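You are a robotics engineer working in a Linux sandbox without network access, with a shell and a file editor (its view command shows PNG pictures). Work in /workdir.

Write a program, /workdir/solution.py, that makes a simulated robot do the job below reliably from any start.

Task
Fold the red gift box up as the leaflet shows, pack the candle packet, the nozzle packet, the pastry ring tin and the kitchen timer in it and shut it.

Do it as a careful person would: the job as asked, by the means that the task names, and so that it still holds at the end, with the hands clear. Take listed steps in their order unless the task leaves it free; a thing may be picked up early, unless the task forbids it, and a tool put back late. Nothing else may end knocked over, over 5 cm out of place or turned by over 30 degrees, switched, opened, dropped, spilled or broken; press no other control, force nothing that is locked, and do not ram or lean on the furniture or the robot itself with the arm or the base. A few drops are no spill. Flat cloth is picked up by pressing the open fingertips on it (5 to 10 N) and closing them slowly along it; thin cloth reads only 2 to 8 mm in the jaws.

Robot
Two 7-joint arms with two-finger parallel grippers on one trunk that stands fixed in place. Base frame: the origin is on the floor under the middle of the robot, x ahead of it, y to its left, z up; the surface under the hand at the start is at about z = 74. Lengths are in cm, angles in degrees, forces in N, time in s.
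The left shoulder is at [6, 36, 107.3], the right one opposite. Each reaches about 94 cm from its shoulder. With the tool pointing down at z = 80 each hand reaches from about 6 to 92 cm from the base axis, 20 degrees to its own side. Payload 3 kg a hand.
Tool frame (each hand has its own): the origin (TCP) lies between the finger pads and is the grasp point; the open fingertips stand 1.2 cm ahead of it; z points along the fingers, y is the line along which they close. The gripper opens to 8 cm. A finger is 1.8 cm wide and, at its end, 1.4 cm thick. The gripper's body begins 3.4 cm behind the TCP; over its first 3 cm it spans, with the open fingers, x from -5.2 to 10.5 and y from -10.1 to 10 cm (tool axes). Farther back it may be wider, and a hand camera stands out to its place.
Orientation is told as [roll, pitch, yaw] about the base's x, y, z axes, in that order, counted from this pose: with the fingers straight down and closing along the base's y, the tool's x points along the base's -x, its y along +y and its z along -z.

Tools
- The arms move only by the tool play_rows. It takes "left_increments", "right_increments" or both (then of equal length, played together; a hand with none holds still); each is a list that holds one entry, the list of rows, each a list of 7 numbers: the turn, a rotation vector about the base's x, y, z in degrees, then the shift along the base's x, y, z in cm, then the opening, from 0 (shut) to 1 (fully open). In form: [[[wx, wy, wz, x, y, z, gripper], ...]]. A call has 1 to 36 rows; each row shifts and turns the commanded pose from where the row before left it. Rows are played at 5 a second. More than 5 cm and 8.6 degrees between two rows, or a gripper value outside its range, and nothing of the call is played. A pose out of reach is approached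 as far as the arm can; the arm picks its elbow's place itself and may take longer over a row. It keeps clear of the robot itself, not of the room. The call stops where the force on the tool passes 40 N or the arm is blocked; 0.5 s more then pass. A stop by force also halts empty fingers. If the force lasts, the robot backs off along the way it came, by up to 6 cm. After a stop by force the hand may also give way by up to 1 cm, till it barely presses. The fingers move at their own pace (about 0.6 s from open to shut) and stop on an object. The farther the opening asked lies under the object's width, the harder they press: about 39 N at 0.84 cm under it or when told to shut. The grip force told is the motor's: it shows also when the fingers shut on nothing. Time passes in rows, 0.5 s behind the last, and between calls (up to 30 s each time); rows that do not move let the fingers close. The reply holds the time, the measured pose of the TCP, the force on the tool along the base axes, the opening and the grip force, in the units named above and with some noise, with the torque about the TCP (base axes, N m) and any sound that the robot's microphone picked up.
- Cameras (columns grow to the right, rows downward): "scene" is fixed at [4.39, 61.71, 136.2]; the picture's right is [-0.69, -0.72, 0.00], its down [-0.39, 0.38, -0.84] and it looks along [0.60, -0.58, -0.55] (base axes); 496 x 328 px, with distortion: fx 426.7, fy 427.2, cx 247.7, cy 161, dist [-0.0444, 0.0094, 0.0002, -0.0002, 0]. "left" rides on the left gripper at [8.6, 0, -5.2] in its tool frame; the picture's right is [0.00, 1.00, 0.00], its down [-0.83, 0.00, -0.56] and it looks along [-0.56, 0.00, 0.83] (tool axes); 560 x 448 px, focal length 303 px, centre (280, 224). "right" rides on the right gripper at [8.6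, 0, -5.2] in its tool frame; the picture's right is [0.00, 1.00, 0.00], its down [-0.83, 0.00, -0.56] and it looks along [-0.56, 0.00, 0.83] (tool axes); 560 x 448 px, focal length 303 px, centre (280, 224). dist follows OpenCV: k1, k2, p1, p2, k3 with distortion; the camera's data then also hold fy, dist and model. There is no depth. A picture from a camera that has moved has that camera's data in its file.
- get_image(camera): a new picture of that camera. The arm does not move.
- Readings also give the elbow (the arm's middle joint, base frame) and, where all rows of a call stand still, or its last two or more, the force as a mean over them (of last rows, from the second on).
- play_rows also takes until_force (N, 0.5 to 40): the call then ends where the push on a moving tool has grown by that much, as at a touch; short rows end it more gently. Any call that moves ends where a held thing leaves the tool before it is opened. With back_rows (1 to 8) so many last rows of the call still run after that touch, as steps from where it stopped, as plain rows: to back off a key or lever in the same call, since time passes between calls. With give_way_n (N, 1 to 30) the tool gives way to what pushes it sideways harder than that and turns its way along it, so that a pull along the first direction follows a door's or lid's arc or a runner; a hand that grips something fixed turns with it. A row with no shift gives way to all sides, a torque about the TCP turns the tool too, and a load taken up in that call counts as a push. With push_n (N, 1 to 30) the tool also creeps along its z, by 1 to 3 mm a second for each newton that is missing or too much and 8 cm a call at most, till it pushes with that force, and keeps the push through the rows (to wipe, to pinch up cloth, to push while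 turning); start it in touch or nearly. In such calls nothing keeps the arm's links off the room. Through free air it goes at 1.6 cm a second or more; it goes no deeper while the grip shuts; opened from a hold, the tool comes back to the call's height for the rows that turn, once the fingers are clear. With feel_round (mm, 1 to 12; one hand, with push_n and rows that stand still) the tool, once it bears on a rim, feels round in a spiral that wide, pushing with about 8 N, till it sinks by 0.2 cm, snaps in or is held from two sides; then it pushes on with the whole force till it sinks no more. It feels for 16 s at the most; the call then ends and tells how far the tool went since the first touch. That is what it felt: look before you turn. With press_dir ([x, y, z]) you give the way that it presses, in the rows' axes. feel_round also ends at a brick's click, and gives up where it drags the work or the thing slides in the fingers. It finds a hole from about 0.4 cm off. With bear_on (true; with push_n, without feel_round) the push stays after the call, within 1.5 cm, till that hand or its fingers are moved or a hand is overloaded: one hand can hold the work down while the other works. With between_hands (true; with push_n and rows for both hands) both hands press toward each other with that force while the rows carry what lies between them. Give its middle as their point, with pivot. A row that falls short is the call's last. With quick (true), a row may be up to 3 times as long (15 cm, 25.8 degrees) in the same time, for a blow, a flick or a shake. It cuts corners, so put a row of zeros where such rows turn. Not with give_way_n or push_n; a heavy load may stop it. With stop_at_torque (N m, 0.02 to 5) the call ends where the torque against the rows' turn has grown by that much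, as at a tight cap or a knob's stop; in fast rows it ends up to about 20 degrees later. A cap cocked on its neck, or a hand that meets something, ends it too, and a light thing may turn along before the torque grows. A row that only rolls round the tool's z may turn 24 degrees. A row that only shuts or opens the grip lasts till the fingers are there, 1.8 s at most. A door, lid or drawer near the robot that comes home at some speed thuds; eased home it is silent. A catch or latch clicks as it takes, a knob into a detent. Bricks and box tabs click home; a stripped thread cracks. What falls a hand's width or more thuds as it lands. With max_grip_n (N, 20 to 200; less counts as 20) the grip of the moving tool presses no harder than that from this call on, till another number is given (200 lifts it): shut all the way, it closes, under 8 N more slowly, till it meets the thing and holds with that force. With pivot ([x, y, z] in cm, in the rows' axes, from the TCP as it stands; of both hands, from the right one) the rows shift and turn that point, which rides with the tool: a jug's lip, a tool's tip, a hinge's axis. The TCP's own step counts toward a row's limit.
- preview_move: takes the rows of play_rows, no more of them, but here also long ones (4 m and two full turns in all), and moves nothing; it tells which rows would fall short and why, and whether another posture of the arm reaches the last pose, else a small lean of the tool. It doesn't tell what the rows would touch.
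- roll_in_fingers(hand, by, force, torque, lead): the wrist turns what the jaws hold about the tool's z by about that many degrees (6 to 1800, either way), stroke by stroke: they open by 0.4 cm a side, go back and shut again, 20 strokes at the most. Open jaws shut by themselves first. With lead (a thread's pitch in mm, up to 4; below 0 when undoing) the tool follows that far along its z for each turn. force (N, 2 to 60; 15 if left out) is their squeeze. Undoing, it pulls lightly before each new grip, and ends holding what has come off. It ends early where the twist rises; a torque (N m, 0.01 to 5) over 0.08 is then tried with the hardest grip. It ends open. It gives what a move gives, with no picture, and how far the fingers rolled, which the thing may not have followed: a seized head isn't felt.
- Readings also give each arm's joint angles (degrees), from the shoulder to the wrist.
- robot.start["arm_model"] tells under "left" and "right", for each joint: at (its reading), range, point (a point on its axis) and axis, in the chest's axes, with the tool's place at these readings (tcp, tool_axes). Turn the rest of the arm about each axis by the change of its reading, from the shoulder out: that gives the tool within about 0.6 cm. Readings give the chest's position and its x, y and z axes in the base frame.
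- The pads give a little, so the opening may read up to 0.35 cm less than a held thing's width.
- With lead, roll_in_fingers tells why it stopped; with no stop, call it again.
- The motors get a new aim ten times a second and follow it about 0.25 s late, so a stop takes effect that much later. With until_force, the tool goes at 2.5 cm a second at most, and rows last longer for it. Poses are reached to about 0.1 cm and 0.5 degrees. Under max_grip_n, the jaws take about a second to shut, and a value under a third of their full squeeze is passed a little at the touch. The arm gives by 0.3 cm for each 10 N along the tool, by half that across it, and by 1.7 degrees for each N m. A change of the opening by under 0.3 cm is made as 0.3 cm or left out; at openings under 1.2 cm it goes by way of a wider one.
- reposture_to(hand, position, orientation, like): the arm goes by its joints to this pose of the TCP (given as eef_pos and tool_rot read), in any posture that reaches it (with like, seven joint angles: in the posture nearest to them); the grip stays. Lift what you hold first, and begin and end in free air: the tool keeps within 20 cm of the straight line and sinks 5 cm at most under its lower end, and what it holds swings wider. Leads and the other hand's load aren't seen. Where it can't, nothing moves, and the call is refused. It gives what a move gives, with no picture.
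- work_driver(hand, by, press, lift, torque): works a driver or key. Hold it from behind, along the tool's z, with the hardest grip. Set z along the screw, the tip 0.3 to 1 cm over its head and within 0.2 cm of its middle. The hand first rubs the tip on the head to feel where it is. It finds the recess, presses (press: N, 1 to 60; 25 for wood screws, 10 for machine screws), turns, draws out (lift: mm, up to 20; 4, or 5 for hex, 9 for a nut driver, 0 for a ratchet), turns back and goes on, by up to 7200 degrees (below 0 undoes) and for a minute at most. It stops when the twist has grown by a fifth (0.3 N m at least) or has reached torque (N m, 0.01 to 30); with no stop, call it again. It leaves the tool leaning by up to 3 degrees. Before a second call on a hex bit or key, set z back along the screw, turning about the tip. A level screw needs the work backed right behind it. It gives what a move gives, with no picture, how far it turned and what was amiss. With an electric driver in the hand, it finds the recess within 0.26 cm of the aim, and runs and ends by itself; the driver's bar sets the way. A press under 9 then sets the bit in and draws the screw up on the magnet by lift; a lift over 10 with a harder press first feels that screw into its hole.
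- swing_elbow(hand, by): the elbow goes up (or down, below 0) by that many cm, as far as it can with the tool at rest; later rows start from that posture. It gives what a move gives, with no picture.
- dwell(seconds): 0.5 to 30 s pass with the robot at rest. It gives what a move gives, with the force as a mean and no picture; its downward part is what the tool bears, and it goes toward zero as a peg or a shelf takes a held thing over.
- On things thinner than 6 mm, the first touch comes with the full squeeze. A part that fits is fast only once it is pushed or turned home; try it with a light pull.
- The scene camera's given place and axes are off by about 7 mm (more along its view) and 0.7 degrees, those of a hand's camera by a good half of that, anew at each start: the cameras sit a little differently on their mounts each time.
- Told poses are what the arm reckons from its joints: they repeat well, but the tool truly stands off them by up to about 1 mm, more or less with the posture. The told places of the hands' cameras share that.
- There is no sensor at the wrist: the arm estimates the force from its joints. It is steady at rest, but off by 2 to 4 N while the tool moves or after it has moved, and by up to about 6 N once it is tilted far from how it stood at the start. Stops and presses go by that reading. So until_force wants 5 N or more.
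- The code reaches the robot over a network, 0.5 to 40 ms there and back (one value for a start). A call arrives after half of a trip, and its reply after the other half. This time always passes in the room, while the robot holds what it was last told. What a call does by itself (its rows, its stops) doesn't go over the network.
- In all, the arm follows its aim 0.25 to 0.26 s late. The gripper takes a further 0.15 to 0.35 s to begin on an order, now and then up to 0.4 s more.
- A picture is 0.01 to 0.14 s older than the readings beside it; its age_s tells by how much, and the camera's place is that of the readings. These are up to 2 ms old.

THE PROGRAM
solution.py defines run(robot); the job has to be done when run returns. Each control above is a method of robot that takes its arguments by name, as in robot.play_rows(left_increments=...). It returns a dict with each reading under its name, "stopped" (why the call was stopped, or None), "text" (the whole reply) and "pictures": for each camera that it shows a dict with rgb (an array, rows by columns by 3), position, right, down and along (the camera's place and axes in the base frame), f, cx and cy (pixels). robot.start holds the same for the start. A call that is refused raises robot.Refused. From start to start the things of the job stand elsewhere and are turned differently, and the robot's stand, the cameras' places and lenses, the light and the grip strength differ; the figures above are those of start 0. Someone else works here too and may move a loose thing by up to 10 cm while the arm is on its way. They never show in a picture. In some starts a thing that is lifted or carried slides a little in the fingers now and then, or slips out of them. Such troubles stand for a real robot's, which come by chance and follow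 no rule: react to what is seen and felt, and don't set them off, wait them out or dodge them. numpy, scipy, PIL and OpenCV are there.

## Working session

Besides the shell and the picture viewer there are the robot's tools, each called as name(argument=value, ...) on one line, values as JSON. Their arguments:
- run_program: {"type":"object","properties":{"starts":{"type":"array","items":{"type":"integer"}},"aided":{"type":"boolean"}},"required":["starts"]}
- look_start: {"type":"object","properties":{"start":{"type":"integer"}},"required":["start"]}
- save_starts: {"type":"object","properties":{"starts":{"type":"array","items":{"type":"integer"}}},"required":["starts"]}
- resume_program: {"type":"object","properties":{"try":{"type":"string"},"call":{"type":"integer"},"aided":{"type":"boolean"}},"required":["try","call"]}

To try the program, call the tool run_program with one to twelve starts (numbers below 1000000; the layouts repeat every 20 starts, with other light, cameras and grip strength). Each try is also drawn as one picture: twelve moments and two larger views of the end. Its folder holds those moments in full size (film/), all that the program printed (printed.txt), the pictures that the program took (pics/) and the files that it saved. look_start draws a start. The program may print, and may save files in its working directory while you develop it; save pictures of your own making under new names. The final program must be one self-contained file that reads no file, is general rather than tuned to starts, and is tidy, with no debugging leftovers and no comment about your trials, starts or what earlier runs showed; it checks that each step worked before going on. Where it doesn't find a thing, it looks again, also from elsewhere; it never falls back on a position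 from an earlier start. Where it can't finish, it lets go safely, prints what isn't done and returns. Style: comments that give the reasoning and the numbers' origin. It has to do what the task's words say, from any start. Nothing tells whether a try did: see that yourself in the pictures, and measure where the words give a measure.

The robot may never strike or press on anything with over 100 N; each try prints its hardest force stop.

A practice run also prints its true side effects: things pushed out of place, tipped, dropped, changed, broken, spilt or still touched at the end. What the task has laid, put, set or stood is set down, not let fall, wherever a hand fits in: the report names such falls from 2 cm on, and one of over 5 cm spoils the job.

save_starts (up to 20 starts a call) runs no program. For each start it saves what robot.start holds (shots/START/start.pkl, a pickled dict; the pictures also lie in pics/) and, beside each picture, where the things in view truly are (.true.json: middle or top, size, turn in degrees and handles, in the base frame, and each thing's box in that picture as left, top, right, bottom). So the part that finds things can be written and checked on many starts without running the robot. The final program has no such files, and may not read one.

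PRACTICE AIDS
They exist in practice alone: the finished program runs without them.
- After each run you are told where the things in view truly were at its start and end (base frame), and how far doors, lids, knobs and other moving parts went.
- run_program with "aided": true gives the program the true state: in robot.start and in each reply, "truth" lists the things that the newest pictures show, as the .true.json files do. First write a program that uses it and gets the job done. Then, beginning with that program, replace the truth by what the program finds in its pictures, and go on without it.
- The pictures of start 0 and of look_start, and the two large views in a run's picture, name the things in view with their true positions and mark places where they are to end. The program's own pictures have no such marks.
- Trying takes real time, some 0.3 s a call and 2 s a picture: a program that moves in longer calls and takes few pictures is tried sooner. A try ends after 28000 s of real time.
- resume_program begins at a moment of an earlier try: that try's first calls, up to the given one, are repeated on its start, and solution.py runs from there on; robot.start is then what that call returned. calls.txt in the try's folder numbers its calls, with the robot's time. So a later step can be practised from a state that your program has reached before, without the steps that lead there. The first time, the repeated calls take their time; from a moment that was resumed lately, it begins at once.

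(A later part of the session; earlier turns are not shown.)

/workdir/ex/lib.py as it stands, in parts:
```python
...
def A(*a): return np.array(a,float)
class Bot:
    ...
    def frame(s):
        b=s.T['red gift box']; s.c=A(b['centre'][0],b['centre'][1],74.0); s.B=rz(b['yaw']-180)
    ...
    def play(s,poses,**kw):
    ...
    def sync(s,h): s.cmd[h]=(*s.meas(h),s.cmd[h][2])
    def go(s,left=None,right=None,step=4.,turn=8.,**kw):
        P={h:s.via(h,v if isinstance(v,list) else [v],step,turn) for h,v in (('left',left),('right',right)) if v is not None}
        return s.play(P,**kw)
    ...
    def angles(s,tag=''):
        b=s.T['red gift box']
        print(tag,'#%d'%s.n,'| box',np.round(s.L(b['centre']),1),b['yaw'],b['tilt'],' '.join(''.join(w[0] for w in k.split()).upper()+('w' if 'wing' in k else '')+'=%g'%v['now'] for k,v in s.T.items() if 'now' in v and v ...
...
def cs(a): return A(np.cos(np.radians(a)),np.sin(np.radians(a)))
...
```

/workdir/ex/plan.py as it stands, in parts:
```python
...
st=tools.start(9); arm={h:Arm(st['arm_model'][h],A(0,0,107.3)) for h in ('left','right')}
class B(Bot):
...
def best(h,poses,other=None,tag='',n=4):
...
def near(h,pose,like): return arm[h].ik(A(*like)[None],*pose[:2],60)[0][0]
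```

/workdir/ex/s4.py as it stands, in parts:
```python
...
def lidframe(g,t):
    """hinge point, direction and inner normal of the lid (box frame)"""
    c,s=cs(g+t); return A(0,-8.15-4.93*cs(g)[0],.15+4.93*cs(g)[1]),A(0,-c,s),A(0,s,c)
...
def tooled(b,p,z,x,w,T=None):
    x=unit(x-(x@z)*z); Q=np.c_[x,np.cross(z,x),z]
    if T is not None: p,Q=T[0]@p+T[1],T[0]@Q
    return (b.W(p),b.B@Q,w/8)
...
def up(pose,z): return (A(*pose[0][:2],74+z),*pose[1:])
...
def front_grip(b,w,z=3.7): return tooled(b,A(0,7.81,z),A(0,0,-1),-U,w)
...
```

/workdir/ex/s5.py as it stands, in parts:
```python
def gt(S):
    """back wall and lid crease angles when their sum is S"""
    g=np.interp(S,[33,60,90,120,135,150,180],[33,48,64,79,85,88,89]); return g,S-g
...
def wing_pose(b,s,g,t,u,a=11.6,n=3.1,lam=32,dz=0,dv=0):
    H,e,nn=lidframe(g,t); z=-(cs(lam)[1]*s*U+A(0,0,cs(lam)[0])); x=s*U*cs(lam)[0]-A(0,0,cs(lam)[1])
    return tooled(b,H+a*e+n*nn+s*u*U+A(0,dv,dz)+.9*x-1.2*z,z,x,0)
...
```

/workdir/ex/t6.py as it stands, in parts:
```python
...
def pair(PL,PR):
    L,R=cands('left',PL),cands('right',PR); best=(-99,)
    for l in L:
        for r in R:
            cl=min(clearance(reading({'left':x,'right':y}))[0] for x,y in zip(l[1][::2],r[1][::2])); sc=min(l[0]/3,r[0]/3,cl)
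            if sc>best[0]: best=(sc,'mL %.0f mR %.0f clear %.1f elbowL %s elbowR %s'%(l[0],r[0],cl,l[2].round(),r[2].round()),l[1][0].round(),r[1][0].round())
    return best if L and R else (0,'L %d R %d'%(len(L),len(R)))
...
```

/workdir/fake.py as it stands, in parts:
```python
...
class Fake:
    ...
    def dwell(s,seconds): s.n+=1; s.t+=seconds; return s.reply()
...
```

```bash
cd /workdir; cat ex/s4.py ex/s5.py ex/r2.py
```

```text
def unit(v): return v/np.linalg.norm(v)
def lidframe(g,t):
    """hinge point, direction and inner normal of the lid (box frame)"""
    c,s=cs(g+t); return A(0,-8.15-4.93*cs(g)[0],.15+4.93*cs(g)[1]),A(0,-c,s),A(0,s,c)
U=A(1,0,0)
def tooled(b,p,z,x,w,T=None):
    x=unit(x-(x@z)*z); Q=np.c_[x,np.cross(z,x),z]
    if T is not None: p,Q=T[0]@p+T[1],T[0]@Q
    return (b.W(p),b.B@Q,w/8)
def on_wing(b,s,g,t,al,w,a=6.8,dep=2.9,tau=35,back=0,cam=1,T=None):
    H,e,n=lidframe(g,t); d=s*cs(al)[0]*U+cs(al)[1]*n; z=-(cs(tau)[0]*d+cs(tau)[1]*e)
    return tooled(b,H+s*7.18*U+a*e+dep*d-back*z,z,cam*e,w,T)
def on_flap(b,g,t,al,w,u=-2,dep=2.8,tau=35,back=0,cam=1):
    H,e,n=lidframe(g,t); d=cs(al)[0]*e+cs(al)[1]*n; z=-(cs(tau)[0]*d-cs(tau)[1]*U)
    return tooled(b,H+15.28*e+u*U+dep*d-back*z,z,cam*U,w)
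def repost(b,h,pose,like):
    b.last=b.r.reposture_to(hand=h,position=[float(x) for x in pose[0]],orientation=[float(x) for x in Rot.from_matrix(pose[1]@R0).as_euler('xyz',degrees=True)],like=like); b.n+=1; b.sync(h)
def rolled(phi,down=0):
    R=rx(phi); c=A(0,-8.15,.15); return R,c-R@c-A(0,0,down)
def on_front(b,w,T=None,z=3.7,tau=-20,back=0,u=0):
    d=A(cs(tau)[1],0,-cs(tau)[0]); return tooled(b,A(u,7.81,z)-back*d,d,-U,w,T)
def up(pose,z): return (A(*pose[0][:2],74+z),*pose[1:])
def back_up(b,c,yaw):
    def pr(t): b.st(); b.angles(t)
    b.frame(); h='right'
    b.go(left=(A(45,20,100),R0,1),right=up(b.cmd[h],22))
    repost(b,h,b.pose((-14,-10,32),rz(0),1),[0,30,15,110,-10,55,10]); print(b.last['text']); b.look('right'); b.go(right=up(on_front(b,4,back=6),20))
    b.go(right=[on_front(b,4,back=6),on_front(b,4)],step=3); b.sync(h)
    b.play({h:[on_front(b,0)]*3},max_grip_n=200); pr('pinched')
    b.go(right=[on_front(b,0,rolled(p,.15)) for p in np.linspace(0,50,11)]); pr('50')
    b.go(right=[on_front(b,0,rolled(p,.15)) for p in np.linspace(50,91,12)]); dwell(b,4); pr('91')
    b.go(right=[on_front(b,0,rolled(p,.1)) for p in np.linspace(91,0,20)]); pr('back')
    b.c=A(*c,74); b.B=rz(yaw); b.go(right=on_front(b,0,z=3.75),step=1.5,turn=4); pr('carried')
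    b.play({h:[on_front(b,4)]*4}); b.go(right=on_front(b,4,back=7)); pr('let go')
def twist(b,P,over,name):
    b.go(right=P(0,4,0),step=2); b.sync('right'); b.st(); b.angles('at '+name)
    b.play({'right':[P(0,0,0)]*4}); b.st(); b.angles('pinched')
    b.go(right=[P(al,0,al/over) for al in np.linspace(0,over,22)]); dwell(b,4); b.st(); b.angles(name+' over')
    b.go(right=[P(al,0,k) for al,k in zip(np.linspace(over,50,10),np.linspace(1,0,10))]); b.play({'right':[P(50,4,0)]*4}); b.go(right=P(50,4,0,back=6),step=2); b.st(); b.angles(name+' rest')
def wings(b,over=102,which='nfp'):
    for name,P in (('near',lambda al,w,k,**kw:on_wing(b,-1,g,t,al,w,cam=-1,tau=65,a=11.8,dep=2.7,**kw)),
                   ('far',lambda al,w,k,**kw:on_wing(b,1,g,t,al,w,cam=1,tau=62,a=11.9,dep=2.7,**kw)),
                   ('plap',lambda al,w,k,**kw:on_flap(b,g,t,al,w,u=0,tau=0,cam=-1,**kw))):
        if name[0] not in which: continue
        g,t=b.T['back wall']['now'],b.T['lid']['now']
        q=P(0,4,0,back=6); b.go(right=[up(b.cmd['right'],26),up(q,24),q]); twist(b,P,over,name)
def front_grip(b,w,z=3.7): return tooled(b,A(0,7.81,z),A(0,0,-1),-U,w)
def hold_front(b):
    b.go(right=b.pose((0,-22,30),rz(0),.5)); b.go(left=[up(front_grip(b,4),22),front_grip(b,4,9),front_grip(b,4)],step=3); b.sync('left'); b.play({'left':[front_grip(b,0)]*3})
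def shift(b,c,yaw):
    b.c=A(*c,74); b.B=rz(yaw); b.go(left=front_grip(b,0,3.75),step=1.5,turn=4)
def gt(S):
    """back wall and lid crease angles when their sum is S"""
    g=np.interp(S,[33,60,90,120,135,150,180],[33,48,64,79,85,88,89]); return g,S-g
def wing_push(b,s,S,u,a=11.5,n=2.5,lam=32,w=0,fwd=0,spin=0):
    H,e,nn=lidframe(*gt(S)); z=-(cs(lam)[1]*s*U+A(0,0,cs(lam)[0])); x=s*U*cs(lam)[0]-A(0,0,cs(lam)[1])
    z,x=rx(spin)@z,rx(spin)@x
    return tooled(b,H+a*e+n*nn+s*u*U+A(0,fwd,0)+.9*x-1.2*z,z,x,w)
GOODS=(('kitchen timer',5.5,(-3.6,1.2),3.5),('nozzle packet',4.4,(3.3,1.7),4.1),('candle packet',4.2,(-3.1,-3.35),None),('pastry ring tin',5.3,(3.7,-2.8),None))
def pack(b,first=0):
    h='left'; b.go(left=[up(b.cmd[h],20),(A(42,18,100),R0,1)]); b.look(h); b.frame()
    for name,w,(u,v),push in GOODS[first:]:
        t=b.T[name]; yaw=(t['yaw']+90)%180-90 if 'packet' in name else 0; g=min(1,(w+2)/8)
        P=lambda z,g:(A(*t['centre'][:2],74+z+1.2),rz(yaw)@R0,g)
        b.go(left=[P(12,g),P(4,g)]); b.sync(h); b.go(left=P(1.25,g),step=1.5); b.play({h:[P(1.25,0)]*3},max_grip_n=20); dwell(b,.5); b.st(name); f0=b.F(h)
        Q=lambda z,g,v=v:b.pose((u,v,z),np.eye(3),g)
        b.go(left=[P(7.5,0),Q(7.5,0),Q(4,0)]); dwell(b,.5); b.st('carried'); b.sync(h)
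        b.go(left=Q(1.0,0),step=.4,until_force=5); b.st('down'); b.sync(h); p,R,_=b.cmd[h]; g=(b.last['left_grip_width']+.6)/8
        b.play({h:[(p,R,g)]*4}); b.go(left=(p+A(0,0,6),R,g),step=2)
        if push:
            v0=v-w/2-2; b.go(left=[Q(7,0,v0),Q(7,0,v0)]); b.go(left=[Q(1.2,0,v0),Q(1.2,0,push-w/2-1.4),Q(1.2,0,push-w/2-1.8),Q(7,0,push-w/2-1.8)],step=1)
        b.go(left=up(b.cmd[h],14)); print(name,b.L(b.T[name]['centre']),b.T[name]['yaw'],b.T[name]['tilt']); b.angles()
def raise_lid(b,top=120,rest=68):
    def pr(t): b.st(); b.angles(t)
    b.frame(); g,t=b.T['back wall']['now'],b.T['lid']['now']; al=b.T['left lid wing']['now']
    W=lambda g,t,w,**k:on_wing(b,1,g,t,al,w,cam=1,tau=60,a=11.6,dep=2.7,**k)
    b.go(left=[front_grip(b,3,16),front_grip(b,3,9),front_grip(b,3,4)],right=[up(W(g,t,4,back=6),28),W(g,t,4,back=6),W(g,t,4)],step=3); b.sync('left'); b.sync('right')
    b.play({'left':[front_grip(b,0,4)]*3,'right':[W(g,t,0)]*3}); pr('pinched')
    b.go(right=[W(*lid_at(g,t,x),0) for x in np.linspace(g+t,top,20)]); dwell(b,4); pr('top')
    g,t=gt(top); g,t=g-(top-rest)*.6,t-(top-rest)*.4
    b.go(right=[W(g,t,0)],step=1.5,turn=4); pr('back'); b.play({'left':[front_grip(b,3,4)]*4,'right':[W(g,t,4)]*4})
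    b.go(left=[front_grip(b,3,10),b.pose((-6,18,26),rz(0),0)],right=W(g,t,4,back=7)); pr('let go')
def lid_at(g,t,S):
    """the angles as the lid goes on from (g,t) to the sum S"""
    k=np.clip((125-S)/(125-g-t),0,1); a,c=gt(S); a0,c0=gt(g+t); return a+k*(g-a0),c+k*(t-c0)
def wing_pose(b,s,g,t,u,a=11.6,n=3.1,lam=32,dz=0,dv=0):
    H,e,nn=lidframe(g,t); z=-(cs(lam)[1]*s*U+A(0,0,cs(lam)[0])); x=s*U*cs(lam)[0]-A(0,0,cs(lam)[1])
    return tooled(b,H+a*e+n*nn+s*u*U+A(0,dv,dz)+.9*x-1.2*z,z,x,0)
def wings_in(b,u=7.0):
    def pr(t): b.st(); b.angles(t)
    b.frame(); g,t=b.T['back wall']['now'],b.T['lid']['now']
    def both(L,**kw): b.go(left=[wing_pose(b,-1,*a,**k) for a,k in L],right=[wing_pose(b,1,*a,**k) for a,k in L],**kw)
    l,r=wing_pose(b,-1,g,t,12),wing_pose(b,1,g,t,12)
    b.go(right=[up(wing_pose(b,1,g,t,15),24),r]); b.go(left=[up(wing_pose(b,-1,g,t,15),24),l]); b.sync('left'); b.sync('right'); pr('beside')
    both([((g,t,u),dict(n=3.3))],step=.4); pr('squeezed')
    for SS in (np.linspace(g+t,100,9),np.linspace(100,128,8),np.linspace(128,146,7),np.linspace(146,164,7)):
        both([((*lid_at(g,t,S),u),dict(n=np.interp(S,[90,160],[3.3,2.8]),dz=-np.interp(S,[g+t,g+t+8,125,160],[0,.4,.4,0]))) for S in SS[1:]]); pr('S %d'%SS[-1])
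    dwell(b,3); both([((*gt(164),10),dict(n=2.8)),((*gt(164),12),dict(n=2.8,dz=4))],step=.7); pr('released'); dwell(b,3); pr('later')
def run(robot):
    b=Bot(robot); b.frame(); b.go(left=b.pose((-12,0,30),rz(0),1)); b.look('left'); raise_lid(b); wings_in(b); b.look('left'); b.look('right')
```

```bash
cd /workdir; cat fake.py ex/kin.py ex/plan.py ex/t6.py ex/t7.py ex/f1.py tools.py; ls runs | tail -12; ls runs/045_start9 runs/045_start9/film runs/045_start9/pics
```

```text
"""kinematic stand-in for the robot: reach, joint limits and arm clearance of a program, without physics"""
import numpy as np, sys, tools
from scipy.spatial.transform import Rotation as Rot
R0=np.diag([-1.,1,-1])
exec(open('/workdir/ex/arms.py').read())
def rod(a,t):
    K=np.array([[0,-a[2],a[1]],[a[2],0,-a[0]],[-a[1],a[0],0]]); return np.eye(3)+np.sin(t)*K+(1-np.cos(t))*K@K
class Arm:
    def __init__(s,m):
        s.at=np.array(m['at']); s.q=s.at.copy(); s.P=np.array(m['point'])+[0,0,107.3]; s.a=np.array(m['axis']); s.a/=np.linalg.norm(s.a,axis=1)[:,None]
        s.t=np.array(m['tcp'])+[0,0,107.3]; s.R=Rot.from_matrix(np.array(m['tool_axes']).T).as_matrix(); s.rg=np.array(m['range'])
    def fk(s,q):
        R=np.eye(3); t=np.zeros(3); P=[];Ax=[]
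        for i in range(7):
            P.append(R@s.P[i]+t); Ax.append(R@s.a[i]); Q=rod(s.a[i],np.radians(q[i]-s.at[i])); t=t+R@(s.P[i]-Q@s.P[i]); R=R@Q
        p=R@s.t+t; P=np.array(P); Ax=np.array(Ax)
        return p,R@s.R,np.vstack([np.cross(Ax,p-P).T/30,Ax.T]),P,Ax
    def ik(s,p,R,it=12):
        for k in range(it):
            a,Q,J,_,_=s.fk(s.q); e=np.r_[(p-a)/30,Rot.from_matrix(R@Q.T).as_rotvec()]
            if np.linalg.norm(e)<3e-4: break
            e*=min(1,.08/np.linalg.norm(e)); free=np.ones(7)
            for _ in range(3):
                Jf=J*free; d=np.degrees(Jf.T@np.linalg.solve(Jf@Jf.T+1e-4*np.eye(6),e)); bad=(s.q+d<s.rg[:,0])|(s.q+d>s.rg[:,1])
                if not (bad&(free>0)).any(): break
                free[bad]=0
            s.q=np.clip(s.q+d,*s.rg.T)
        return np.linalg.norm(e[:3])*30+np.linalg.norm(e[3:])*20
    def elbow(s): return s.fk(s.q)[3][3]
    def swing(s,by,out):
        p,R,*_=s.fk(s.q); z=s.elbow()[2]+by
        for k in range(400):
            _,_,J,P,Ax=s.fk(s.q); n=np.linalg.svd(J)[2][-1]; v=np.cross(Ax[:3],P[3]-P[:3]).T@n[:3]
            if v[1]*out*by>0: n=-n
            s.q=s.q+n*1.0; s.ik(p,R)
            if (s.elbow()[2]-z)*np.sign(by)>0: break
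class Fake:
    class Refused(Exception): pass
    def __init__(s,i,quiet=True):
        s.st=tools.start(i); s.arm={h:Arm(s.st['arm_model'][h]) for h in ('left','right')}; s.g={h:1. for h in s.arm}; s.t=0; s.n=0; s.worst=(99,); s.log=[]
        s.truth=list(tools.truth(i).values()); s.cmd={h:a.fk(a.q)[:2] for h,a in s.arm.items()}
        s.start=dict(s.st,**s.reply()); s.start['pictures']=s.st['pictures']
    def reply(s,stop=None):
        o={'clock':round(s.t,1),'stopped':stop,'text':'','truth':s.truth if s.n==0 else None,'pictures':{'left':None,'right':None,'scene':None}}
        for h,a in s.arm.items():
            p,R,_,P,_=a.fk(a.q); o.update({h+'_eef_pos':list(p),h+'_tool_rot':list(Rot.from_matrix(R@R0).as_euler('xyz',degrees=True)),h+'_ft_force':[0,0,0],h+'_torque':[0,0,0],h+'_grip_width':8*s.g[h],h+'_gripper_force':0,h+'_joint angles':np.round(a.q,1).tolist(),h+'_elbow':np.round(P[3],1).tolist()})
        return o
    def play_rows(s,left_increments=None,right_increments=None,until_force=None,**kw):
        s.n+=1; rows={h:v[0] for h,v in (('left',left_increments),('right',right_increments)) if v}; stop=None; worst=(99,); err={h:0 for h in rows}; lim={h:99 for h in s.arm}
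        for i in range(len(list(rows.values())[0])):
            for h,v in rows.items():
                r=np.array(v[i]); p,R=s.cmd[h]
                assert np.linalg.norm(r[3:6])<=5.001 and np.linalg.norm(r[:3])<=8.601 and 0<=r[6]<=1,(s.n,r)
                p,R=p+r[3:6],Rot.from_rotvec(r[:3],degrees=True).as_matrix()@R; s.g[h]=r[6]
                if until_force and (p+R[:,2]*1.2)[2]<74.2: stop='force'
                s.cmd[h]=(p,R); err[h]=max(err[h],s.arm[h].ik(p,R))
            s.t+=.2; worst=min(worst,clearance(s.reply())); lim={h:min(lim[h],float(np.min(np.minimum(a.q-a.rg[:,0],a.rg[:,1]-a.q)))) for h,a in s.arm.items()}
            if stop: break
        s.t+=.5; s.log.append((s.n,worst,err,lim))
        return s.reply(stop)
    def swing_elbow(s,hand,by):
        s.n+=1; s.arm[hand].swing(by,1 if hand=='left' else -1); return s.reply()
    def reposture_to(s,hand,position,orientation,like):
        s.n+=1; a=s.arm[hand]; q0=a.q.copy(); a.q=np.array(like,float); p=np.array(position); R=Rot.from_euler('xyz',orientation,degrees=True).as_matrix()@R0
        e=a.ik(p,R,200); q1=a.q.copy(); worst=(99,)
        for k in np.linspace(0,1,12): a.q=q0+(q1-q0)*k; worst=min(worst,clearance(s.reply()))
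        s.cmd[hand]=(p,R); s.t+=3; s.log.append((s.n,worst,{hand:e},{h:float(np.min(np.minimum(a.q-a.rg[:,0],a.rg[:,1]-a.q))) for h,a in s.arm.items()})); return s.reply()
    def put(s,hand,q): a=s.arm[hand]; a.q=np.array(q,float); s.cmd[hand]=a.fk(a.q)[:2]; s.start.update(s.reply())
    def dwell(s,seconds): s.n+=1; s.t+=seconds; return s.reply()
    def get_image(s,camera): s.n+=1; return s.reply()
    def report(s,lim=3,jl=2):
        for n,w,e,m in s.log:
            if w[0]<lim or max(e.values())>.3 or min(m.values())<jl: print('  call',n,'clear',w,'short',{h[0]:round(v,1) for h,v in e.items()},'limit',{h[0]:round(v) for h,v in m.items()})
        print('calls',s.n,'time',round(s.t))
if __name__=='__main__':
    G={}; exec(open(sys.argv[1]).read(),G)
    for i in map(int,sys.argv[2:]):
        f=Fake(i); print('== start',i); G['run'](f); f.report()
class Arm:
    def __init__(s,m,chest):
        s.at=np.array(m['at']); s.lo,s.hi=np.array(m['range']).T
        s.P=np.array(m['point'])+chest; s.a=np.array(m['axis']); s.a/=np.linalg.norm(s.a,axis=1)[:,None]
        s.t=np.array(m['tcp'])+chest; s.R=Rot.from_matrix(np.array(m['tool_axes']).T).as_matrix()
        s.K=np.array([np.cross(np.eye(3),a) for a in s.a])
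    def fk(s,q):
        n=len(q); R=np.tile(np.eye(3),(n,1,1)); t=np.zeros((n,3)); P=np.empty((n,7,3)); X=np.empty((n,7,3)); d=np.radians(q-s.at)
        for i in range(7):
            P[:,i]=R@s.P[i]+t; X[:,i]=R@s.a[i]
            R=R@(np.eye(3)+np.sin(d[:,i,None,None])*s.K[i]+(1-np.cos(d[:,i,None,None]))*(s.K[i]@s.K[i])); t=P[:,i]-R@s.P[i]
        return R@s.t+t,R@s.R,P,X
    def ik(s,q,p,R,n=4):
        for k in range(n):
            a,Q,P,X=s.fk(q); e=np.c_[(p-a)/30,Rot.from_matrix(R@Q.transpose(0,2,1)).as_rotvec()]; err=np.linalg.norm(e,axis=1)
            if err.max()<1e-3: break
            J=np.concatenate([np.cross(X,a[:,None]-P)/30,X],2); e*=np.minimum(1,.4/(err+1e-9))[:,None]
            step=J@np.linalg.solve(J.transpose(0,2,1)@J+1e-3*np.eye(6),e[...,None])
            q=np.clip(q+np.degrees(step[...,0]),s.lo,s.hi)
        return q,err
    def margin(s,q): return np.minimum(q-s.lo,s.hi-q).min(1)
    def postures(s,pose,n=150):
        q,err=s.ik(np.random.default_rng(0).uniform(s.lo+20,s.hi-20,(n,7)),*pose[:2],40); return q[err<5e-3]
    def follow(s,q,poses):
        m=s.margin(q); Q=[]
        for p in poses:
            q,err=s.ik(q,*p[:2],5); m=np.minimum(m,np.where(err<.01,s.margin(q),-err*30)); Q.append(q)
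        return np.array(Q),m
import tools,sys,fake
exec(''.join(open('/workdir/ex/%s.py'%f).read()+'\n' for f in 'lib arms kin s2 s3 s4'.split()))
st=tools.start(9); arm={h:Arm(st['arm_model'][h],A(0,0,107.3)) for h in ('left','right')}
class B(Bot):
    def __init__(s,c,yaw): s.c=A(*c,74); s.B=rz(yaw)
def reading(qs):
    o={}
    for h,q in qs.items():
        p,R,P,_=arm[h].fk(q[None]); o.update({h+'_joint angles':q,h+'_eef_pos':p[0],h+'_tool_rot':Rot.from_matrix(R[0]@R0).as_euler('xyz',degrees=True)})
    return o
def best(h,poses,other=None,tag='',n=4):
    a=arm[h]; q=a.postures(poses[0],300)
    if not len(q): print(tag,'--'); return
    Q,m=a.follow(q,poses); el=np.array([a.fk(x)[2][:,3] for x in Q]); m=np.where((el[:,:,2].min(0)>92)&(Q[:,:,5].min(0)>0),m,-99); seen=[]
    for i in np.argsort(-m):
        if m[i]<3 or len(seen)>=n: break
        if any(abs(Q[0,i]-s).max()<25 for s in seen): continue
        seen.append(Q[0,i]); cl=min(clearance(reading({h:x,OTHER[h]:other}))[0] for x in Q[::2,i]) if other is not None else 0
        print(tag,'margin %.0f clear %.0f'%(m[i],cl),Q[0,i].round().astype(int).tolist(),'->',Q[-1,i].round().astype(int).tolist(),'elbow',el[0,i].round())
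def near(h,pose,like): return arm[h].ik(A(*like)[None],*pose[:2],60)[0][0]
exec(open('/workdir/ex/plan.py').read()); exec(open('/workdir/ex/s5.py').read())
def cands(h,poses,k=7):
    a=arm[h]; q=a.postures(poses[0],120)
    if not len(q): return []
    Q,m=a.follow(q,poses); el=np.array([a.fk(x)[2][:,3] for x in Q]); m=np.where((el[:,:,2].min(0)>95)&(Q[:,:,5].min(0)>0),m,-99); out=[]
    for i in np.argsort(-m):
        if m[i]<8 or len(out)>=k: break
        if any(np.linalg.norm(el[0,i]-o[2])<5 for o in out): continue
        out.append((m[i],Q[:,i],el[0,i]))
    return out
def pair(PL,PR):
    L,R=cands('left',PL),cands('right',PR); best=(-99,)
    for l in L:
        for r in R:
            cl=min(clearance(reading({'left':x,'right':y}))[0] for x,y in zip(l[1][::2],r[1][::2])); sc=min(l[0]/3,r[0]/3,cl)
            if sc>best[0]: best=(sc,'mL %.0f mR %.0f clear %.1f elbowL %s elbowR %s'%(l[0],r[0],cl,l[2].round(),r[2].round()),l[1][0].round(),r[1][0].round())
    return best if L and R else (0,'L %d R %d'%(len(L),len(R)))
if __name__=='__main__':
  for c in ((46,-27),(52,-27),(48,-15)):
    for yaw,sl in ((-30,-1),(-10,-1),(12,-1),(12,1),(30,1),(50,1),(70,1)):
        b=B(c,yaw); SS=np.linspace(70,165,9)
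        print(c,yaw,sl,*pair([wing_push(b,sl,S,7.3) for S in SS],[wing_push(b,-sl,S,7.3) for S in SS])[1:2])
exec(open('/workdir/ex/plan.py').read()); exec(open('/workdir/ex/s5.py').read())
print(arm['left'].lo,arm['left'].hi)
for c,yaw in (((52,-24),-22),((50,-22),-10)):
    b=B(c,yaw); ql=near('left',front_grip(b,0,4),[38.9,53.2,10.4,82.1,-11.6,45.8,31.3]); print(c,yaw,ql.round())
    W=lambda g,t,w,**k:on_wing(b,1,g,t,50,w,cam=1,tau=60,a=11.6,dep=2.7,**k)
    for top in (120,110): best('right',[W(33,0,0,back=6)]+[W(*lid_at(33,0,x),0) for x in np.linspace(33,top,12)],ql,'raise%d'%top,7)
import fake,sys
exec(''.join(open('/workdir/ex/%s.py'%f).read()+'\n' for f in 'lib arms s2 s3 s4 s5'.split()))
f=fake.Fake(9); f.put('left',[51.3,47.6,-0.8,96.0,0.6,36.4,50.5]); f.put('right',[95.0,-60.9,-111.1,134.6,-59.4,44.2,-63.0])
b=Bot(f); b.st=lambda *a:0; b.angles=lambda *a:0; b.T['red gift box'].update(centre=[53.7,-23.5,74],yaw=180)
b.T['left lid wing']={'now':50}; b.T['back wall']={'now':34}; b.T['lid']={'now':-1}
back_up(b,(47,-27),20); hold_front(b); b.go(right=(A(36,-45,102),rz(12)@R0,1)); shift(b,(44.5,-27),12); wings(b); b.go(right=b.pose((-12,-16,30),rz(0),1))
b.go(right=(A(42,-52,106),R0,1)); shift(b,(52,-24),-22); b.go(left=front_grip(b,4,16)); f.log=[]
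b.T['red gift box'].update(centre=[52,-24,74],yaw=158)
b.angles=lambda t='':print(b.n,t,b.last['left_joint angles'],b.last['left_elbow'],b.last['right_joint angles'],b.last['right_elbow'])
b.go(left=b.pose((-12,0,30),rz(0),1)); raise_lid(b); b.T['back wall']={'now':46}; b.T['lid']={'now':22}; wings_in(b); f.report(5,15)
import json,pickle,numpy as np,cv2
def start(i): return pickle.load(open(f'/workdir/shots/{i}/start.pkl','rb'))
def truth(i):
    T={}
    for c in ['scene','right','left']:
        for t in json.load(open(f'/workdir/shots/{i}/pics/000_{c}.true.json'))['things']: T[t['name']]=t
    return T
def proj(p,P):
    d=np.asarray(P,float)-p['position']
    z=d@np.asarray(p['along']); x=d@np.asarray(p['right'])/z; y=d@np.asarray(p['down'])/z
    if 'dist' in p and p['dist'] is not None:
        k1,k2,p1,p2,k3=p['dist']; r=x*x+y*y; g=1+k1*r+k2*r*r+k3*r**3
        x,y=x*g+2*p1*x*y+p2*(r+2*x*x),y*g+p1*(r+2*y*y)+2*p2*x*y
    return np.stack([p['cx']+p['f']*x,p['cy']+p.get('fy',p['f'])*y],-1)
def loadpic(path):
    p=json.load(open(path.replace('.png','.json')))
    p={k:(np.array(v) if isinstance(v,list) else v) for k,v in p.items()}
    p['rgb']=cv2.imread(path)[:,:,::-1].copy(); return p
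036_start9
037_start9
038_start9
039_start9
040_start9
041_start9
042_start9
043_start9
044_start9
045_start9
046_start9
047_start9
runs/045_start9:
calls.txt
film
film.png
pics
printed.txt
solution.py

runs/045_start9/film:
00_293s.png
01_309s.png
02_309s.png
03_325s.png
04_343s.png
05_363s.png
06_363s.png
07_382s.png
08_403s.png
09_424s.png
10_424s.png
11_424s.png

runs/045_start9/pics:
212_right.json
212_right.png
218_left.json
218_left.png
```

View /workdir/start0/pics/000_scene.png

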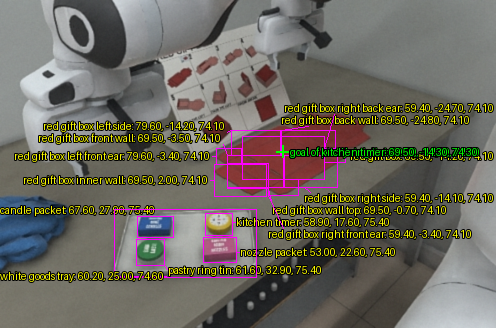

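View /workdir/runs/047_start9/film.png

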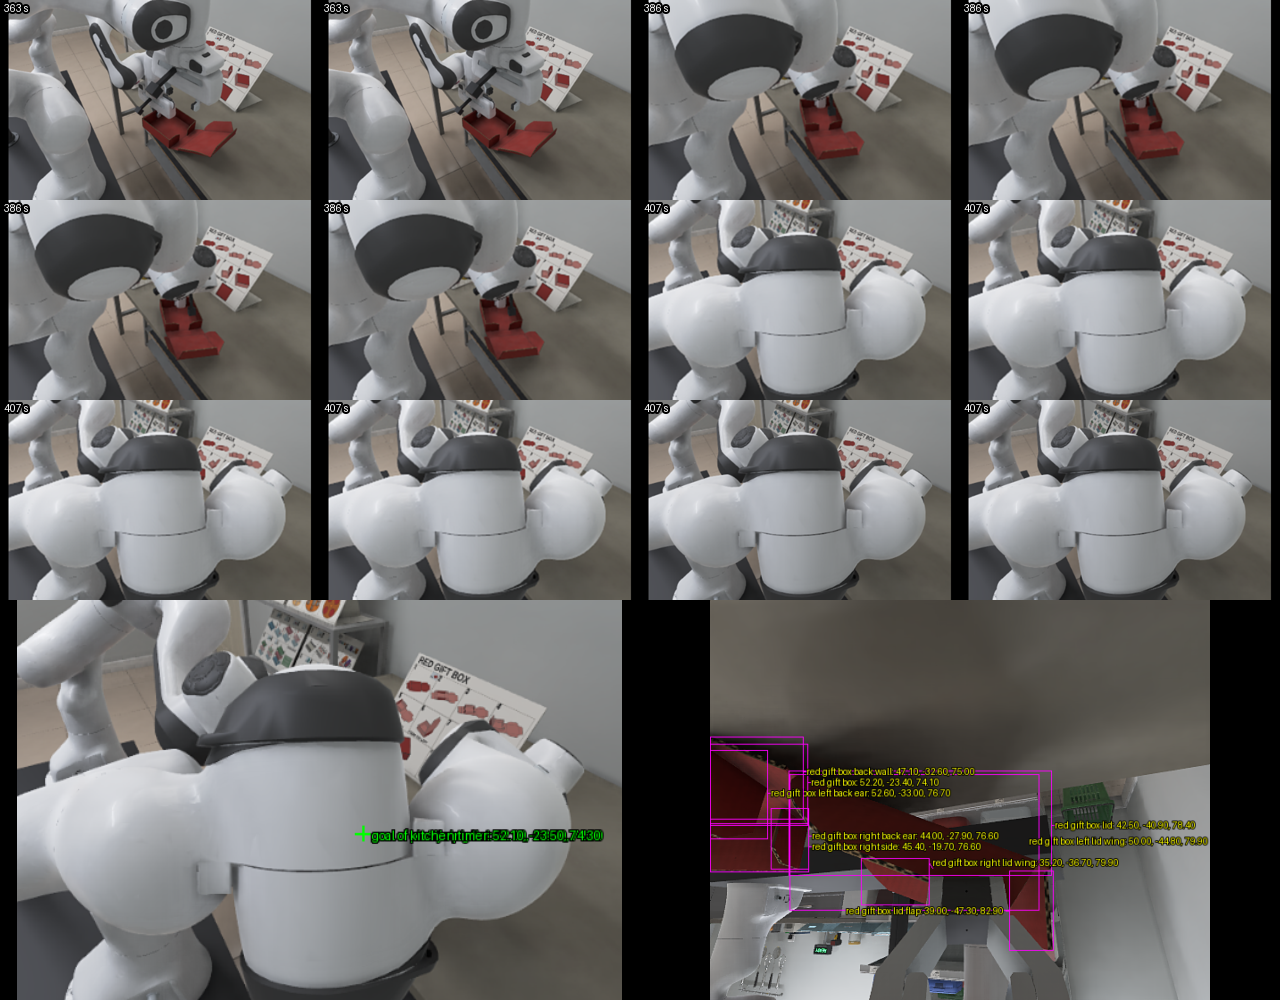

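```bash
cd /workdir; tail -30 runs/047_start9/printed.txt; sed -n '165,175p' runs/045_start9/calls.txt | cut -c1-250
```

```text
let go #11 | box [0.  0.  0.1] 158.0 0 WT=82.5 IW=96.5 FW=89.5 LS=88.8 RS=89 LF=67.7 RBE=88.8 LBE=81.9 BW=20.6 LLWw=49.9 L=-1.4 RLWw=50
  NOTE 13 left 21.08 left hand out of reach, approached as far as the arm can: row 12 (row 12: the arm would meet the other arm; short by 3.7 cm and 3.0 degrees)
 t 401.6 l [-11.7  -19.26  28.89] F [ 2.2 -0.2  2.2] w 0.0 r [ 12.7  -22.72   8.16] F [-0.2 -0.9  1.6] w 0.0
beside #13 | box [0.  0.  0.1] 158.0 0 WT=82.5 IW=96.5 FW=89.5 LS=88.8 RS=89 LF=67.7 RBE=88.8 LBE=81.9 BW=20.6 LLWw=49.9 L=-1.4 RLWw=50
  NOTE 14 left 6.38 left hand out of reach, approached as far as the arm can: row 21 (row 21: the arm would meet the other arm; short by 0.4 cm and 0.0 degrees)
Traceback (most recent call last):
  File "solution.py", line 363, in run
    b=Bot(robot); b.frame(); b.go(left=b.pose((-12,0,30),rz(0),1)); b.look('left'); raise_lid(b); wings_in(b); b.look('left'); b.look('right')
                                                                                                  ~~~~~~~~^^^
  File "solution.py", line 358, in wings_in
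    both([((g,t,u),dict(n=3.3))],step=.4); pr('squeezed')
    ~~~~^^^^^^^^^^^^^^^^^^^^^^^^^^^^^^^^^
  File "solution.py", line 355, in both
    def both(L,**kw): b.go(left=[wing_pose(b,-1,*a,**k) for a,k in L],right=[wing_pose(b,1,*a,**k) for a,k in L],**kw)
                      ~~~~^^^^^^^^^^^^^^^^^^^^^^^^^^^^^^^^^^^^^^^^^^^^^^^^^^^^^^^^^^^^^^^^^^^^^^^^^^^^^^^^^^^^^^^^^^^^
  File "solution.py", line 63, in go
    return s.play(P,**kw)
           ~~~~~~^^^^^^^^
  File "solution.py", line 38, in play
    o=s.r.play_rows(**a,**kw); s.n+=1; s.last=o; s.note(o)
Refused: row 1 steps farther than a row can; nothing moved
165 360.9 s play_rows
166 362.6 s play_rows
167 362.6 s get_image
168 363.7 s play_rows
169 366.0 s play_rows
170 367.7 s play_rows
171 369.0 s play_rows
172 371.5 s play_rows
173 371.5 s get_image
174 373.5 s play_rows
175 374.4 s play_rows
```

```bash
cd /workdir; grep -n "def raise_lid" -A16 runs/047_start9/solution.py | cut -c1-260; head -16 runs/047_start9/printed.txt | cut -c1-220; tail -12 runs/045_start9/printed.txt | cut -c1-200; grep -n "kitchen timer" -B1 -A12 shots/9/pics/000_scene.true.json | head -40
```

```text
338:def raise_lid(b,top=120):
339-    def pr(t): b.st(); b.angles(t)
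340-    b.frame(); S=b.T['back wall']['now']+b.T['lid']['now']
341-    b.go(left=[front_grip(b,3,16),front_grip(b,3,9),front_grip(b,3,4)],right=[up(behind(b,S,gap=3),28),behind(b,S,gap=3)],step=3); b.sync('left'); b.play({'left':[front_grip(b,0,4)]*3})
342-    b.go(right=[behind(b,x) for x in np.linspace(S,80,12)]); pr('80')
343-    b.go(right=[behind(b,x) for x in np.linspace(80,top,10)]); dwell(b,4); pr('top')
344-    b.go(right=[behind(b,x) for x in np.linspace(top,58,14)]); b.go(right=up(b.cmd['right'],28)); pr('rest')
345-    b.play({'left':[front_grip(b,3,4)]*4}); b.go(left=[front_grip(b,3,10),b.pose((0,18,28),rz(0),0)]); pr('let go')
346-def lid_at(g,t,S):
347-    """the angles as the lid goes on from (g,t) to the sum S"""
348-    k=np.clip((125-S)/(125-g-t),0,1); a,c=gt(S); a0,c0=gt(g+t); return a+k*(g-a0),c+k*(t-c0)
349-def wing_pose(b,s,g,t,u,a=11.6,n=3.1,lam=32,dz=0,dv=0):
350-    H,e,nn=lidframe(g,t); z=-(cs(lam)[1]*s*U+A(0,0,cs(lam)[0])); x=s*U*cs(lam)[0]-A(0,0,cs(lam)[1])
351-    return tooled(b,H+a*e+n*nn+s*u*U+A(0,dv,dz)+.9*x-1.2*z,z,x,0)
352-def wings_in(b,u=7.0):
353-    def pr(t): b.st(); b.angles(t)
354-    b.frame(); g,t=b.T['back wall']['now'],b.T['lid']['now']
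 t 378.7 l [0.02 7.78 2.77] F [ 0.4 -2.2  0.5] w 0.96 r [ -0.01 -13.85  16.94] F [ 0.9 -2.  -0.4] w 0.0
80 #5 | box [0.  0.  0.6] 158.0 1 WT=83.2 IW=97.3 FW=89.6 LS=88.8 RS=89 LF=67.7 RBE=88.8 LBE=81.9 BW=21.4 LLWw=49.9 L=-0.8 RLWw=50
  CLEAR 6 (2.2, 8, 10)
 t 385.7 l [0.03 7.79 2.76] F [ 1.  -1.7  1.6] w 0.96 r [-0.03 -3.26 16.06] F [ 2.4 -0.3  0.6] w 0.0
top #7 | box [0.  0.  0.6] 158.0 1 WT=83.2 IW=97.3 FW=89.6 LS=88.8 RS=89 LF=67.7 RBE=88.8 LBE=81.9 BW=21.4 LLWw=49.9 L=-0.8 RLWw=50
 t 390.4 l [0.03 7.79 2.75] F [ 0.4 -2.9 -0.1] w 0.96 r [ -0.06 -19.38  27.09] F [ 2.6 -1.  -0.7] w 0.0
rest #9 | box [0.  0.  0.6] 158.0 1 WT=83.2 IW=97.3 FW=89.6 LS=88.8 RS=89 LF=67.7 RBE=88.8 LBE=81.9 BW=21.4 LLWw=49.9 L=-0.8 RLWw=50
 t 394.2 l [ 0.05 18.   28.01] F [ 1.  -2.  -0.6] w 0.0 r [ -0.04 -19.37  27.04] F [ 1.4 -0.5 -1.4] w 0.0
let go #11 | box [0.  0.  0.1] 158.0 0 WT=82.5 IW=96.5 FW=89.5 LS=88.8 RS=89 LF=67.7 RBE=88.8 LBE=81.9 BW=20.6 LLWw=49.9 L=-1.4 RLWw=50
  NOTE 13 left 21.08 left hand out of reach, approached as far as the arm can: row 12 (row 12: the arm would meet the other arm; short by 3.7 cm and 3.0 degrees)
 t 401.6 l [-11.7  -19.26  28.89] F [ 2.2 -0.2  2.2] w 0.0 r [ 12.7  -22.72   8.16] F [-0.2 -0.9  1.6] w 0.0
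beside #13 | box [0.  0.  0.1] 158.0 0 WT=82.5 IW=96.5 FW=89.5 LS=88.8 RS=89 LF=67.7 RBE=88.8 LBE=81.9 BW=20.6 LLWw=49.9 L=-1.4 RLWw=50
  NOTE 14 left 6.38 left hand out of reach, approached as far as the arm can: row 21 (row 21: the arm would meet the other arm; short by 0.4 cm and 0.0 degrees)
Traceback (most recent call last):
down t 383.9 l [-3.6   1.21  1.06] F [-1.3 -1.5  4.3] w 5.38 r [  1.12 -29.6   30.81] F [-0.6 -0.1 -1. ] w 7.99
kitchen timer [-3.5   3.33  1.4 ] 167.0 0
 #18 | box [0.1 0.1 0.1] 158.0 0 IW=96 FW=89.5 WT=83.1 RS=89 LS=88.9 RBE=88.8 LBE=83.8 BW=33.4 RLWw=50 L=-1
nozzle packet t 399.4 l [-19.25  33.62   1.22] F [ 1.9 -1.9 -0.6] w 4.29 r [  1.14 -29.6   30.82] F [-0.5 -0.9 -0.4] w 7.99
carried t 404.0 l [3.34 1.63 3.96] F [0.9 0.2 0.4] w 4.29 r [  1.14 -29.59  30.82] F [-0.5 -1.2  0.6] w 7.99
down t 406.4 l [3.28 1.65 1.1 ] F [ 2.3 -2.3  2.7] w 4.29 r [  1.14 -29.6   30.82] F [-0.5 -1.3  0.6] w 7.99
nozzle packet [3.2 4.1 1.3] -22.0 0
 #30 | box [-0.   0.3  0.1] 158.0 0 IW=96 FW=89.5 WT=83.1 RS=89 LS=88.9 RBE=88.8 LBE=83.8 BW=33.3 LF=50 LLWw=49.9
candle packet t 422.9 l [-18.98  49.22   1.28] F [ 1.5 -1.6  1. ] w 4.09 r [  1.14 -29.6   30.81] F [-0.8 -1.6 -0.5] w 7.99
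  NOTE 35 left 51.86 stopped in row 4 (left hand): the held thing left the tool; the commanded pose is now the measured one
STOP t 424.5 l [-17.94  45.85  11.  ] F [ 1.  -0.7  2. ] w 1.72 r [  1.16 -29.61  30.81] F [-1.5  0.6  0.2] w 7.99
 #35 | box [-0.   0.3  0.1] 158.0 0 WT=83.1 RBE=88.8 LBE=83.8 BW=33.3 RLWw=50 LF=50 L=-1 LLWw=49.9
1:{"time_s": 0.0, "things": [{"name": "red gift box", "centre": [51.3, -20.3, 74.1], "size": [15.3, 16.3, 0.3], "yaw": 175.0, "tilt": 0, "foot_top_z": [74.0, 74.3], "box": [234, 164, 309, 214]}, {"name": "candle packet", "centre": [52.9, 28.6, 75.4], "size": [6.6, 4.2, 2.0], "yaw": -85.0, "tilt": 0, "foot_top_z": [74.4, 76.4], "box": [195, 104, 213, 118]}, {"name": "red gift box inside", "top": [51.3, -20.5, 74.3], "size": [12.6, 12.6], "yaw": 175.0}, {"name": "nozzle packet", "centre": [46.8, 14.3, 75.4], "size": [6.2, 4.4, 2.1], "yaw": -80.0, "tilt": 0, "foot_top_z": [74.4, 76.5], "box": [194, 123, 215, 141]}, {"name": "pastry ring tin", "centre": [45.2, 27.7, 75.4], "size": [5.3, 5.3, 2.1], "yaw": -173.0, "tilt": 0, "foot_top_z": [74.4, 76.5], "box": [178, 111, 193, 123]}, {"name": "kitchen timer", "centre": [54.5, 15.2, 75.4], "size": [5.5, 5.5, 2.1], "yaw": -173.0, "tilt": 0, "foot_top_z": [74.4, 76.5], "box": [215, 119, 231, 131]}, {"name": "white goods tray", "centre": [50.0, 21.2, 74.6], "size": [17.5, 27.0, 1.2], "yaw": -173.0, "tilt": 0, "foot_top_z": [74.0, 75.2], "box": [168, 102, 245, 147]}, {"name": "red gift box right side", "centre": [41.2, -19.4, 74.1], "moves": "turns", "axis": [0.09, 1.0, 0.0], "pivot": [43.7, -19.6, 74.1], "now": -0.0, "shut_open": [90.0, 0.0], "box": [219, 178, 259, 219]}, {"name": "red gift box back wall", "centre": [50.4, -30.9, 74.1], "moves": "turns", "axis": [-1.0, 0.09, 0.0], "pivot": [50.6, -28.4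, 74.1], "now": -0.0, "shut_open": [90.0, 0.0], "box": [260, 197, 320, 228]}, {"name": "red gift box left side", "centre": [61.4, -21.2, 74.1], "moves": "turns", "axis": [-0.09, -1.0, 0.0], "pivot": [58.9, -21.0, 74.1], "now": -0.0, "shut_open": [90.0, 0.0], "box": [280, 160, 323, 196]}, {"name": "red gift box front wall", "centre": [52.2, -9.7, 74.1], "moves": "turns", "axis": [1.0, -0.09, 0.0], "pivot": [52.0, -12.2, 74.1], "now": -0.0, "shut_open": [90.0, 0.0], "box": [227, 155, 279, 178]}, {"name": "red gift box right back ear", "centre": [40.3, -30.0, 74.1], "handles": [[40.6, -32.1, 74.1]], "moves": "turns", "axis": [-1.0, 0.09, 0.0], "pivot": [40.5, -27.2, 74.1], "now": 0.0, "shut_open": [90.0, 0.0], "box": [243, 213, 268, 233]}, {"name": "red gift box wall top", "centre": [52.5, -6.9, 74.1], "moves": "turns", "axis": [1.0, -0.09, 0.0], "pivot": [52.4, -7.3, 74.1], "now": -0.0, "shut_open": [90.0, 0.0], "box": [228, 155, 271, 168]}, {"name": "red gift box right front ear", "centre": [42.2, -8.7, 74.1], "handles": [[42.8, -6.5, 74.1]], "moves": "turns", "axis": [1.0, -0.09, 0.0], "pivot": [41.8, -11.6, 74.1], "now": -0.0, "shut_open": [90.0, 0.0], "box": [214, 167, 233, 182]}, {"name": "red gift box left back ear", "centre": [60.5, -31.7, 74.1], "handles": [[59.3, -33.7, 74.1]], "moves": "turns", "axis": [-1.0, 0.09, 0.0], "pivot": [60.8, -29.0, 74.1], "now": 0.0, "shut_open": [90.0, 0.0], "box": [310, 191, 332, 209]}, {"name": "red gift box left front ear", "centre": [62.3, -10.5, 74.1], "handles": [[61.5, -8.1, 74.1]], "moves": "turns", "axis": [1.0, -0.09, 0.0], "pivot": [62.1, -13.4, 74.1], "now": -0.0, "shut_open": [90.0, 0.0], "box": [272, 152, 293, 164]}]}
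```

```bash
cd /workdir; python - <<'EOF'
import re
s=open('ex/s5.py').read()
i=s.index('def raise_lid'); j=s.index('def lid_at')
s=s[:i]+'''def behind(b,S,a=13,tau=52,dv=0,dz=0):
    H,e,n=lidframe(*gt(S)) if S>33 else lidframe(S,0)
    z=A(0,cs(tau)[1],-cs(tau)[0]); x=A(0,cs(tau)[0],cs(tau)[1])
    return tooled(b,H+a*e-.15*n-.9*np.interp(S,[100,130],[1,0])*x-1.2*z+A(0,dv,dz),z,x,0)
def raise_lid(b,top=118):
    def pr(t): b.st(); b.angles(t)
    b.frame()
    b.go(left=[front_grip(b,3,16),front_grip(b,3,9),front_grip(b,3,4)],step=3); b.sync('left'); b.play({'left':[front_grip(b,0,4)]*3})
    b.go(right=[up(behind(b,14,dv=-7),24),behind(b,14,dv=-7),behind(b,14)]); pr('under')
    b.go(right=[behind(b,x) for x in np.linspace(14,80,12)]); pr('80')
    b.go(right=[behind(b,x) for x in np.linspace(80,top,10)]); dwell(b,4); pr('top')
    b.go(right=[behind(b,x) for x in np.linspace(top,50,14)]); pr('rest')
    b.play({'left':[front_grip(b,3,4)]*4}); b.go(left=front_grip(b,3,12),right=[behind(b,50,dv=-5),up(behind(b,50,dv=-5),30)]); pr('let go')
'''+s[j:]
open('ex/s5.py','w').write(s)
EOF
cat > ex/t8.py <<'EOF'
exec(open('/workdir/ex/t6.py').read().split("if __name__")[0])
b=B((52,-24),-22); ql=near('left',front_grip(b,0,4),[38.9,53.2,10.4,82.1,-11.6,45.8,31.3])
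best('right',[behind(b,14,dv=-7)]+[behind(b,x) for x in np.linspace(14,118,9)],ql,'raise',5)
SS=np.linspace(70,165,9)
print(pair([wing_pose(b,-1,*gt(S),7) for S in SS],[wing_pose(b,1,*gt(S),7) for S in SS]))
best('left',[wing_pose(b,-1,*gt(S),7) for S in SS],None,'L',5); best('right',[wing_pose(b,1,*gt(S),7) for S in SS],None,'R',6)
EOF
python ex/t8.py
```

```text
raise margin 22 clear 6 [17, 55, -64, 136, 84, 100, 5] -> [85, 36, -89, 150, 101, 80, 39] elbow [ 35. -35. 123.]
raise margin 22 clear 6 [-90, 32, 40, 141, 35, 46, 30] -> [-102, -8, 99, 150, 89, 55, 38] elbow [ 11. -58. 131.]
raise margin 22 clear 6 [87, -33, -138, 142, 33, 45, 32] -> [82, 12, -84, 150, 91, 59, 38] elbow [ 11. -59. 130.]
raise margin 21 clear 6 [-64, 26, 16, 140, 49, 55, 21] -> [-45, 2, 43, 150, 85, 47, 38] elbow [ 17. -54. 132.]
raise margin 21 clear 6 [-36, 26, -11, 138, 59, 64, 14] -> [-12, 1, 10, 150, 85, 48, 38] elbow [ 22. -50. 132.]
(12.1, 'mL 37 mR 49 clear 12.1 elbowL [  1.   6. 119.] elbowR [ 24. -47. 132.]', array([112.,  60., -57.,  92.,  39.,  31.,  29.]), array([ -46.,   28.,   43.,  113.,   -8.,   76., -155.]))
L margin 37 clear 0 [112, 60, -57, 92, 39, 31, 29] -> [97, 53, -37, 112, 52, 4, 4] elbow [  1.   6. 119.]
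L margin 35 clear 0 [75, 40, -11, 92, -33, 29, 72] -> [75, 43, -26, 112, -46, 2, 84] elbow [ 15.  11. 126.]
L margin 31 clear 0 [-64, -68, 116, 90, 53, 36, 22] -> [-74, -61, 133, 109, 73, 12, -8] elbow [ -1.   5. 116.]
L margin 24 clear 0 [18, 73, 76, 89, -105, 74, 89] -> [-4, 74, 68, 110, -117, 63, 95] elbow [ 33.  19. 114.]
L margin 21 clear 0 [120, 78, -74, 89, 68, 44, 17] -> [117, 75, -61, 107, 90, 27, -12] elbow [ -3.   5. 112.]
R margin 49 clear 0 [-46, 28, 43, 113, -8, 76, -155] -> [-26, 50, 39, 98, -14, 69, -140] elbow [ 24. -47. 132.]
R margin 45 clear 0 [-22, 22, 17, 114, 3, 76, -164] -> [-10, 44, 20, 99, 2, 68, -151] elbow [ 25. -41. 134.]
R margin 38 clear 0 [3, 21, -9, 113, 12, 77, -171] -> [10, 42, -3, 98, 18, 70, -161] elbow [ 25. -36. 134.]
R margin 35 clear 0 [-67, 48, 69, 112, -29, 83, -139] -> [-39, 64, 57, 97, -34, 75, -128] elbow [ 23. -56. 126.]
R margin 31 clear 0 [26, 25, -35, 113, 21, 80, -178] -> [29, 45, -24, 97, 33, 75, -170] elbow [ 26. -32. 133.]
R margin 28 clear 0 [110, -58, -104, 111, -38, 89, -132] -> [136, -71, -116, 96, -42, 80, -124] elbow [ 23. -60. 122.]
```

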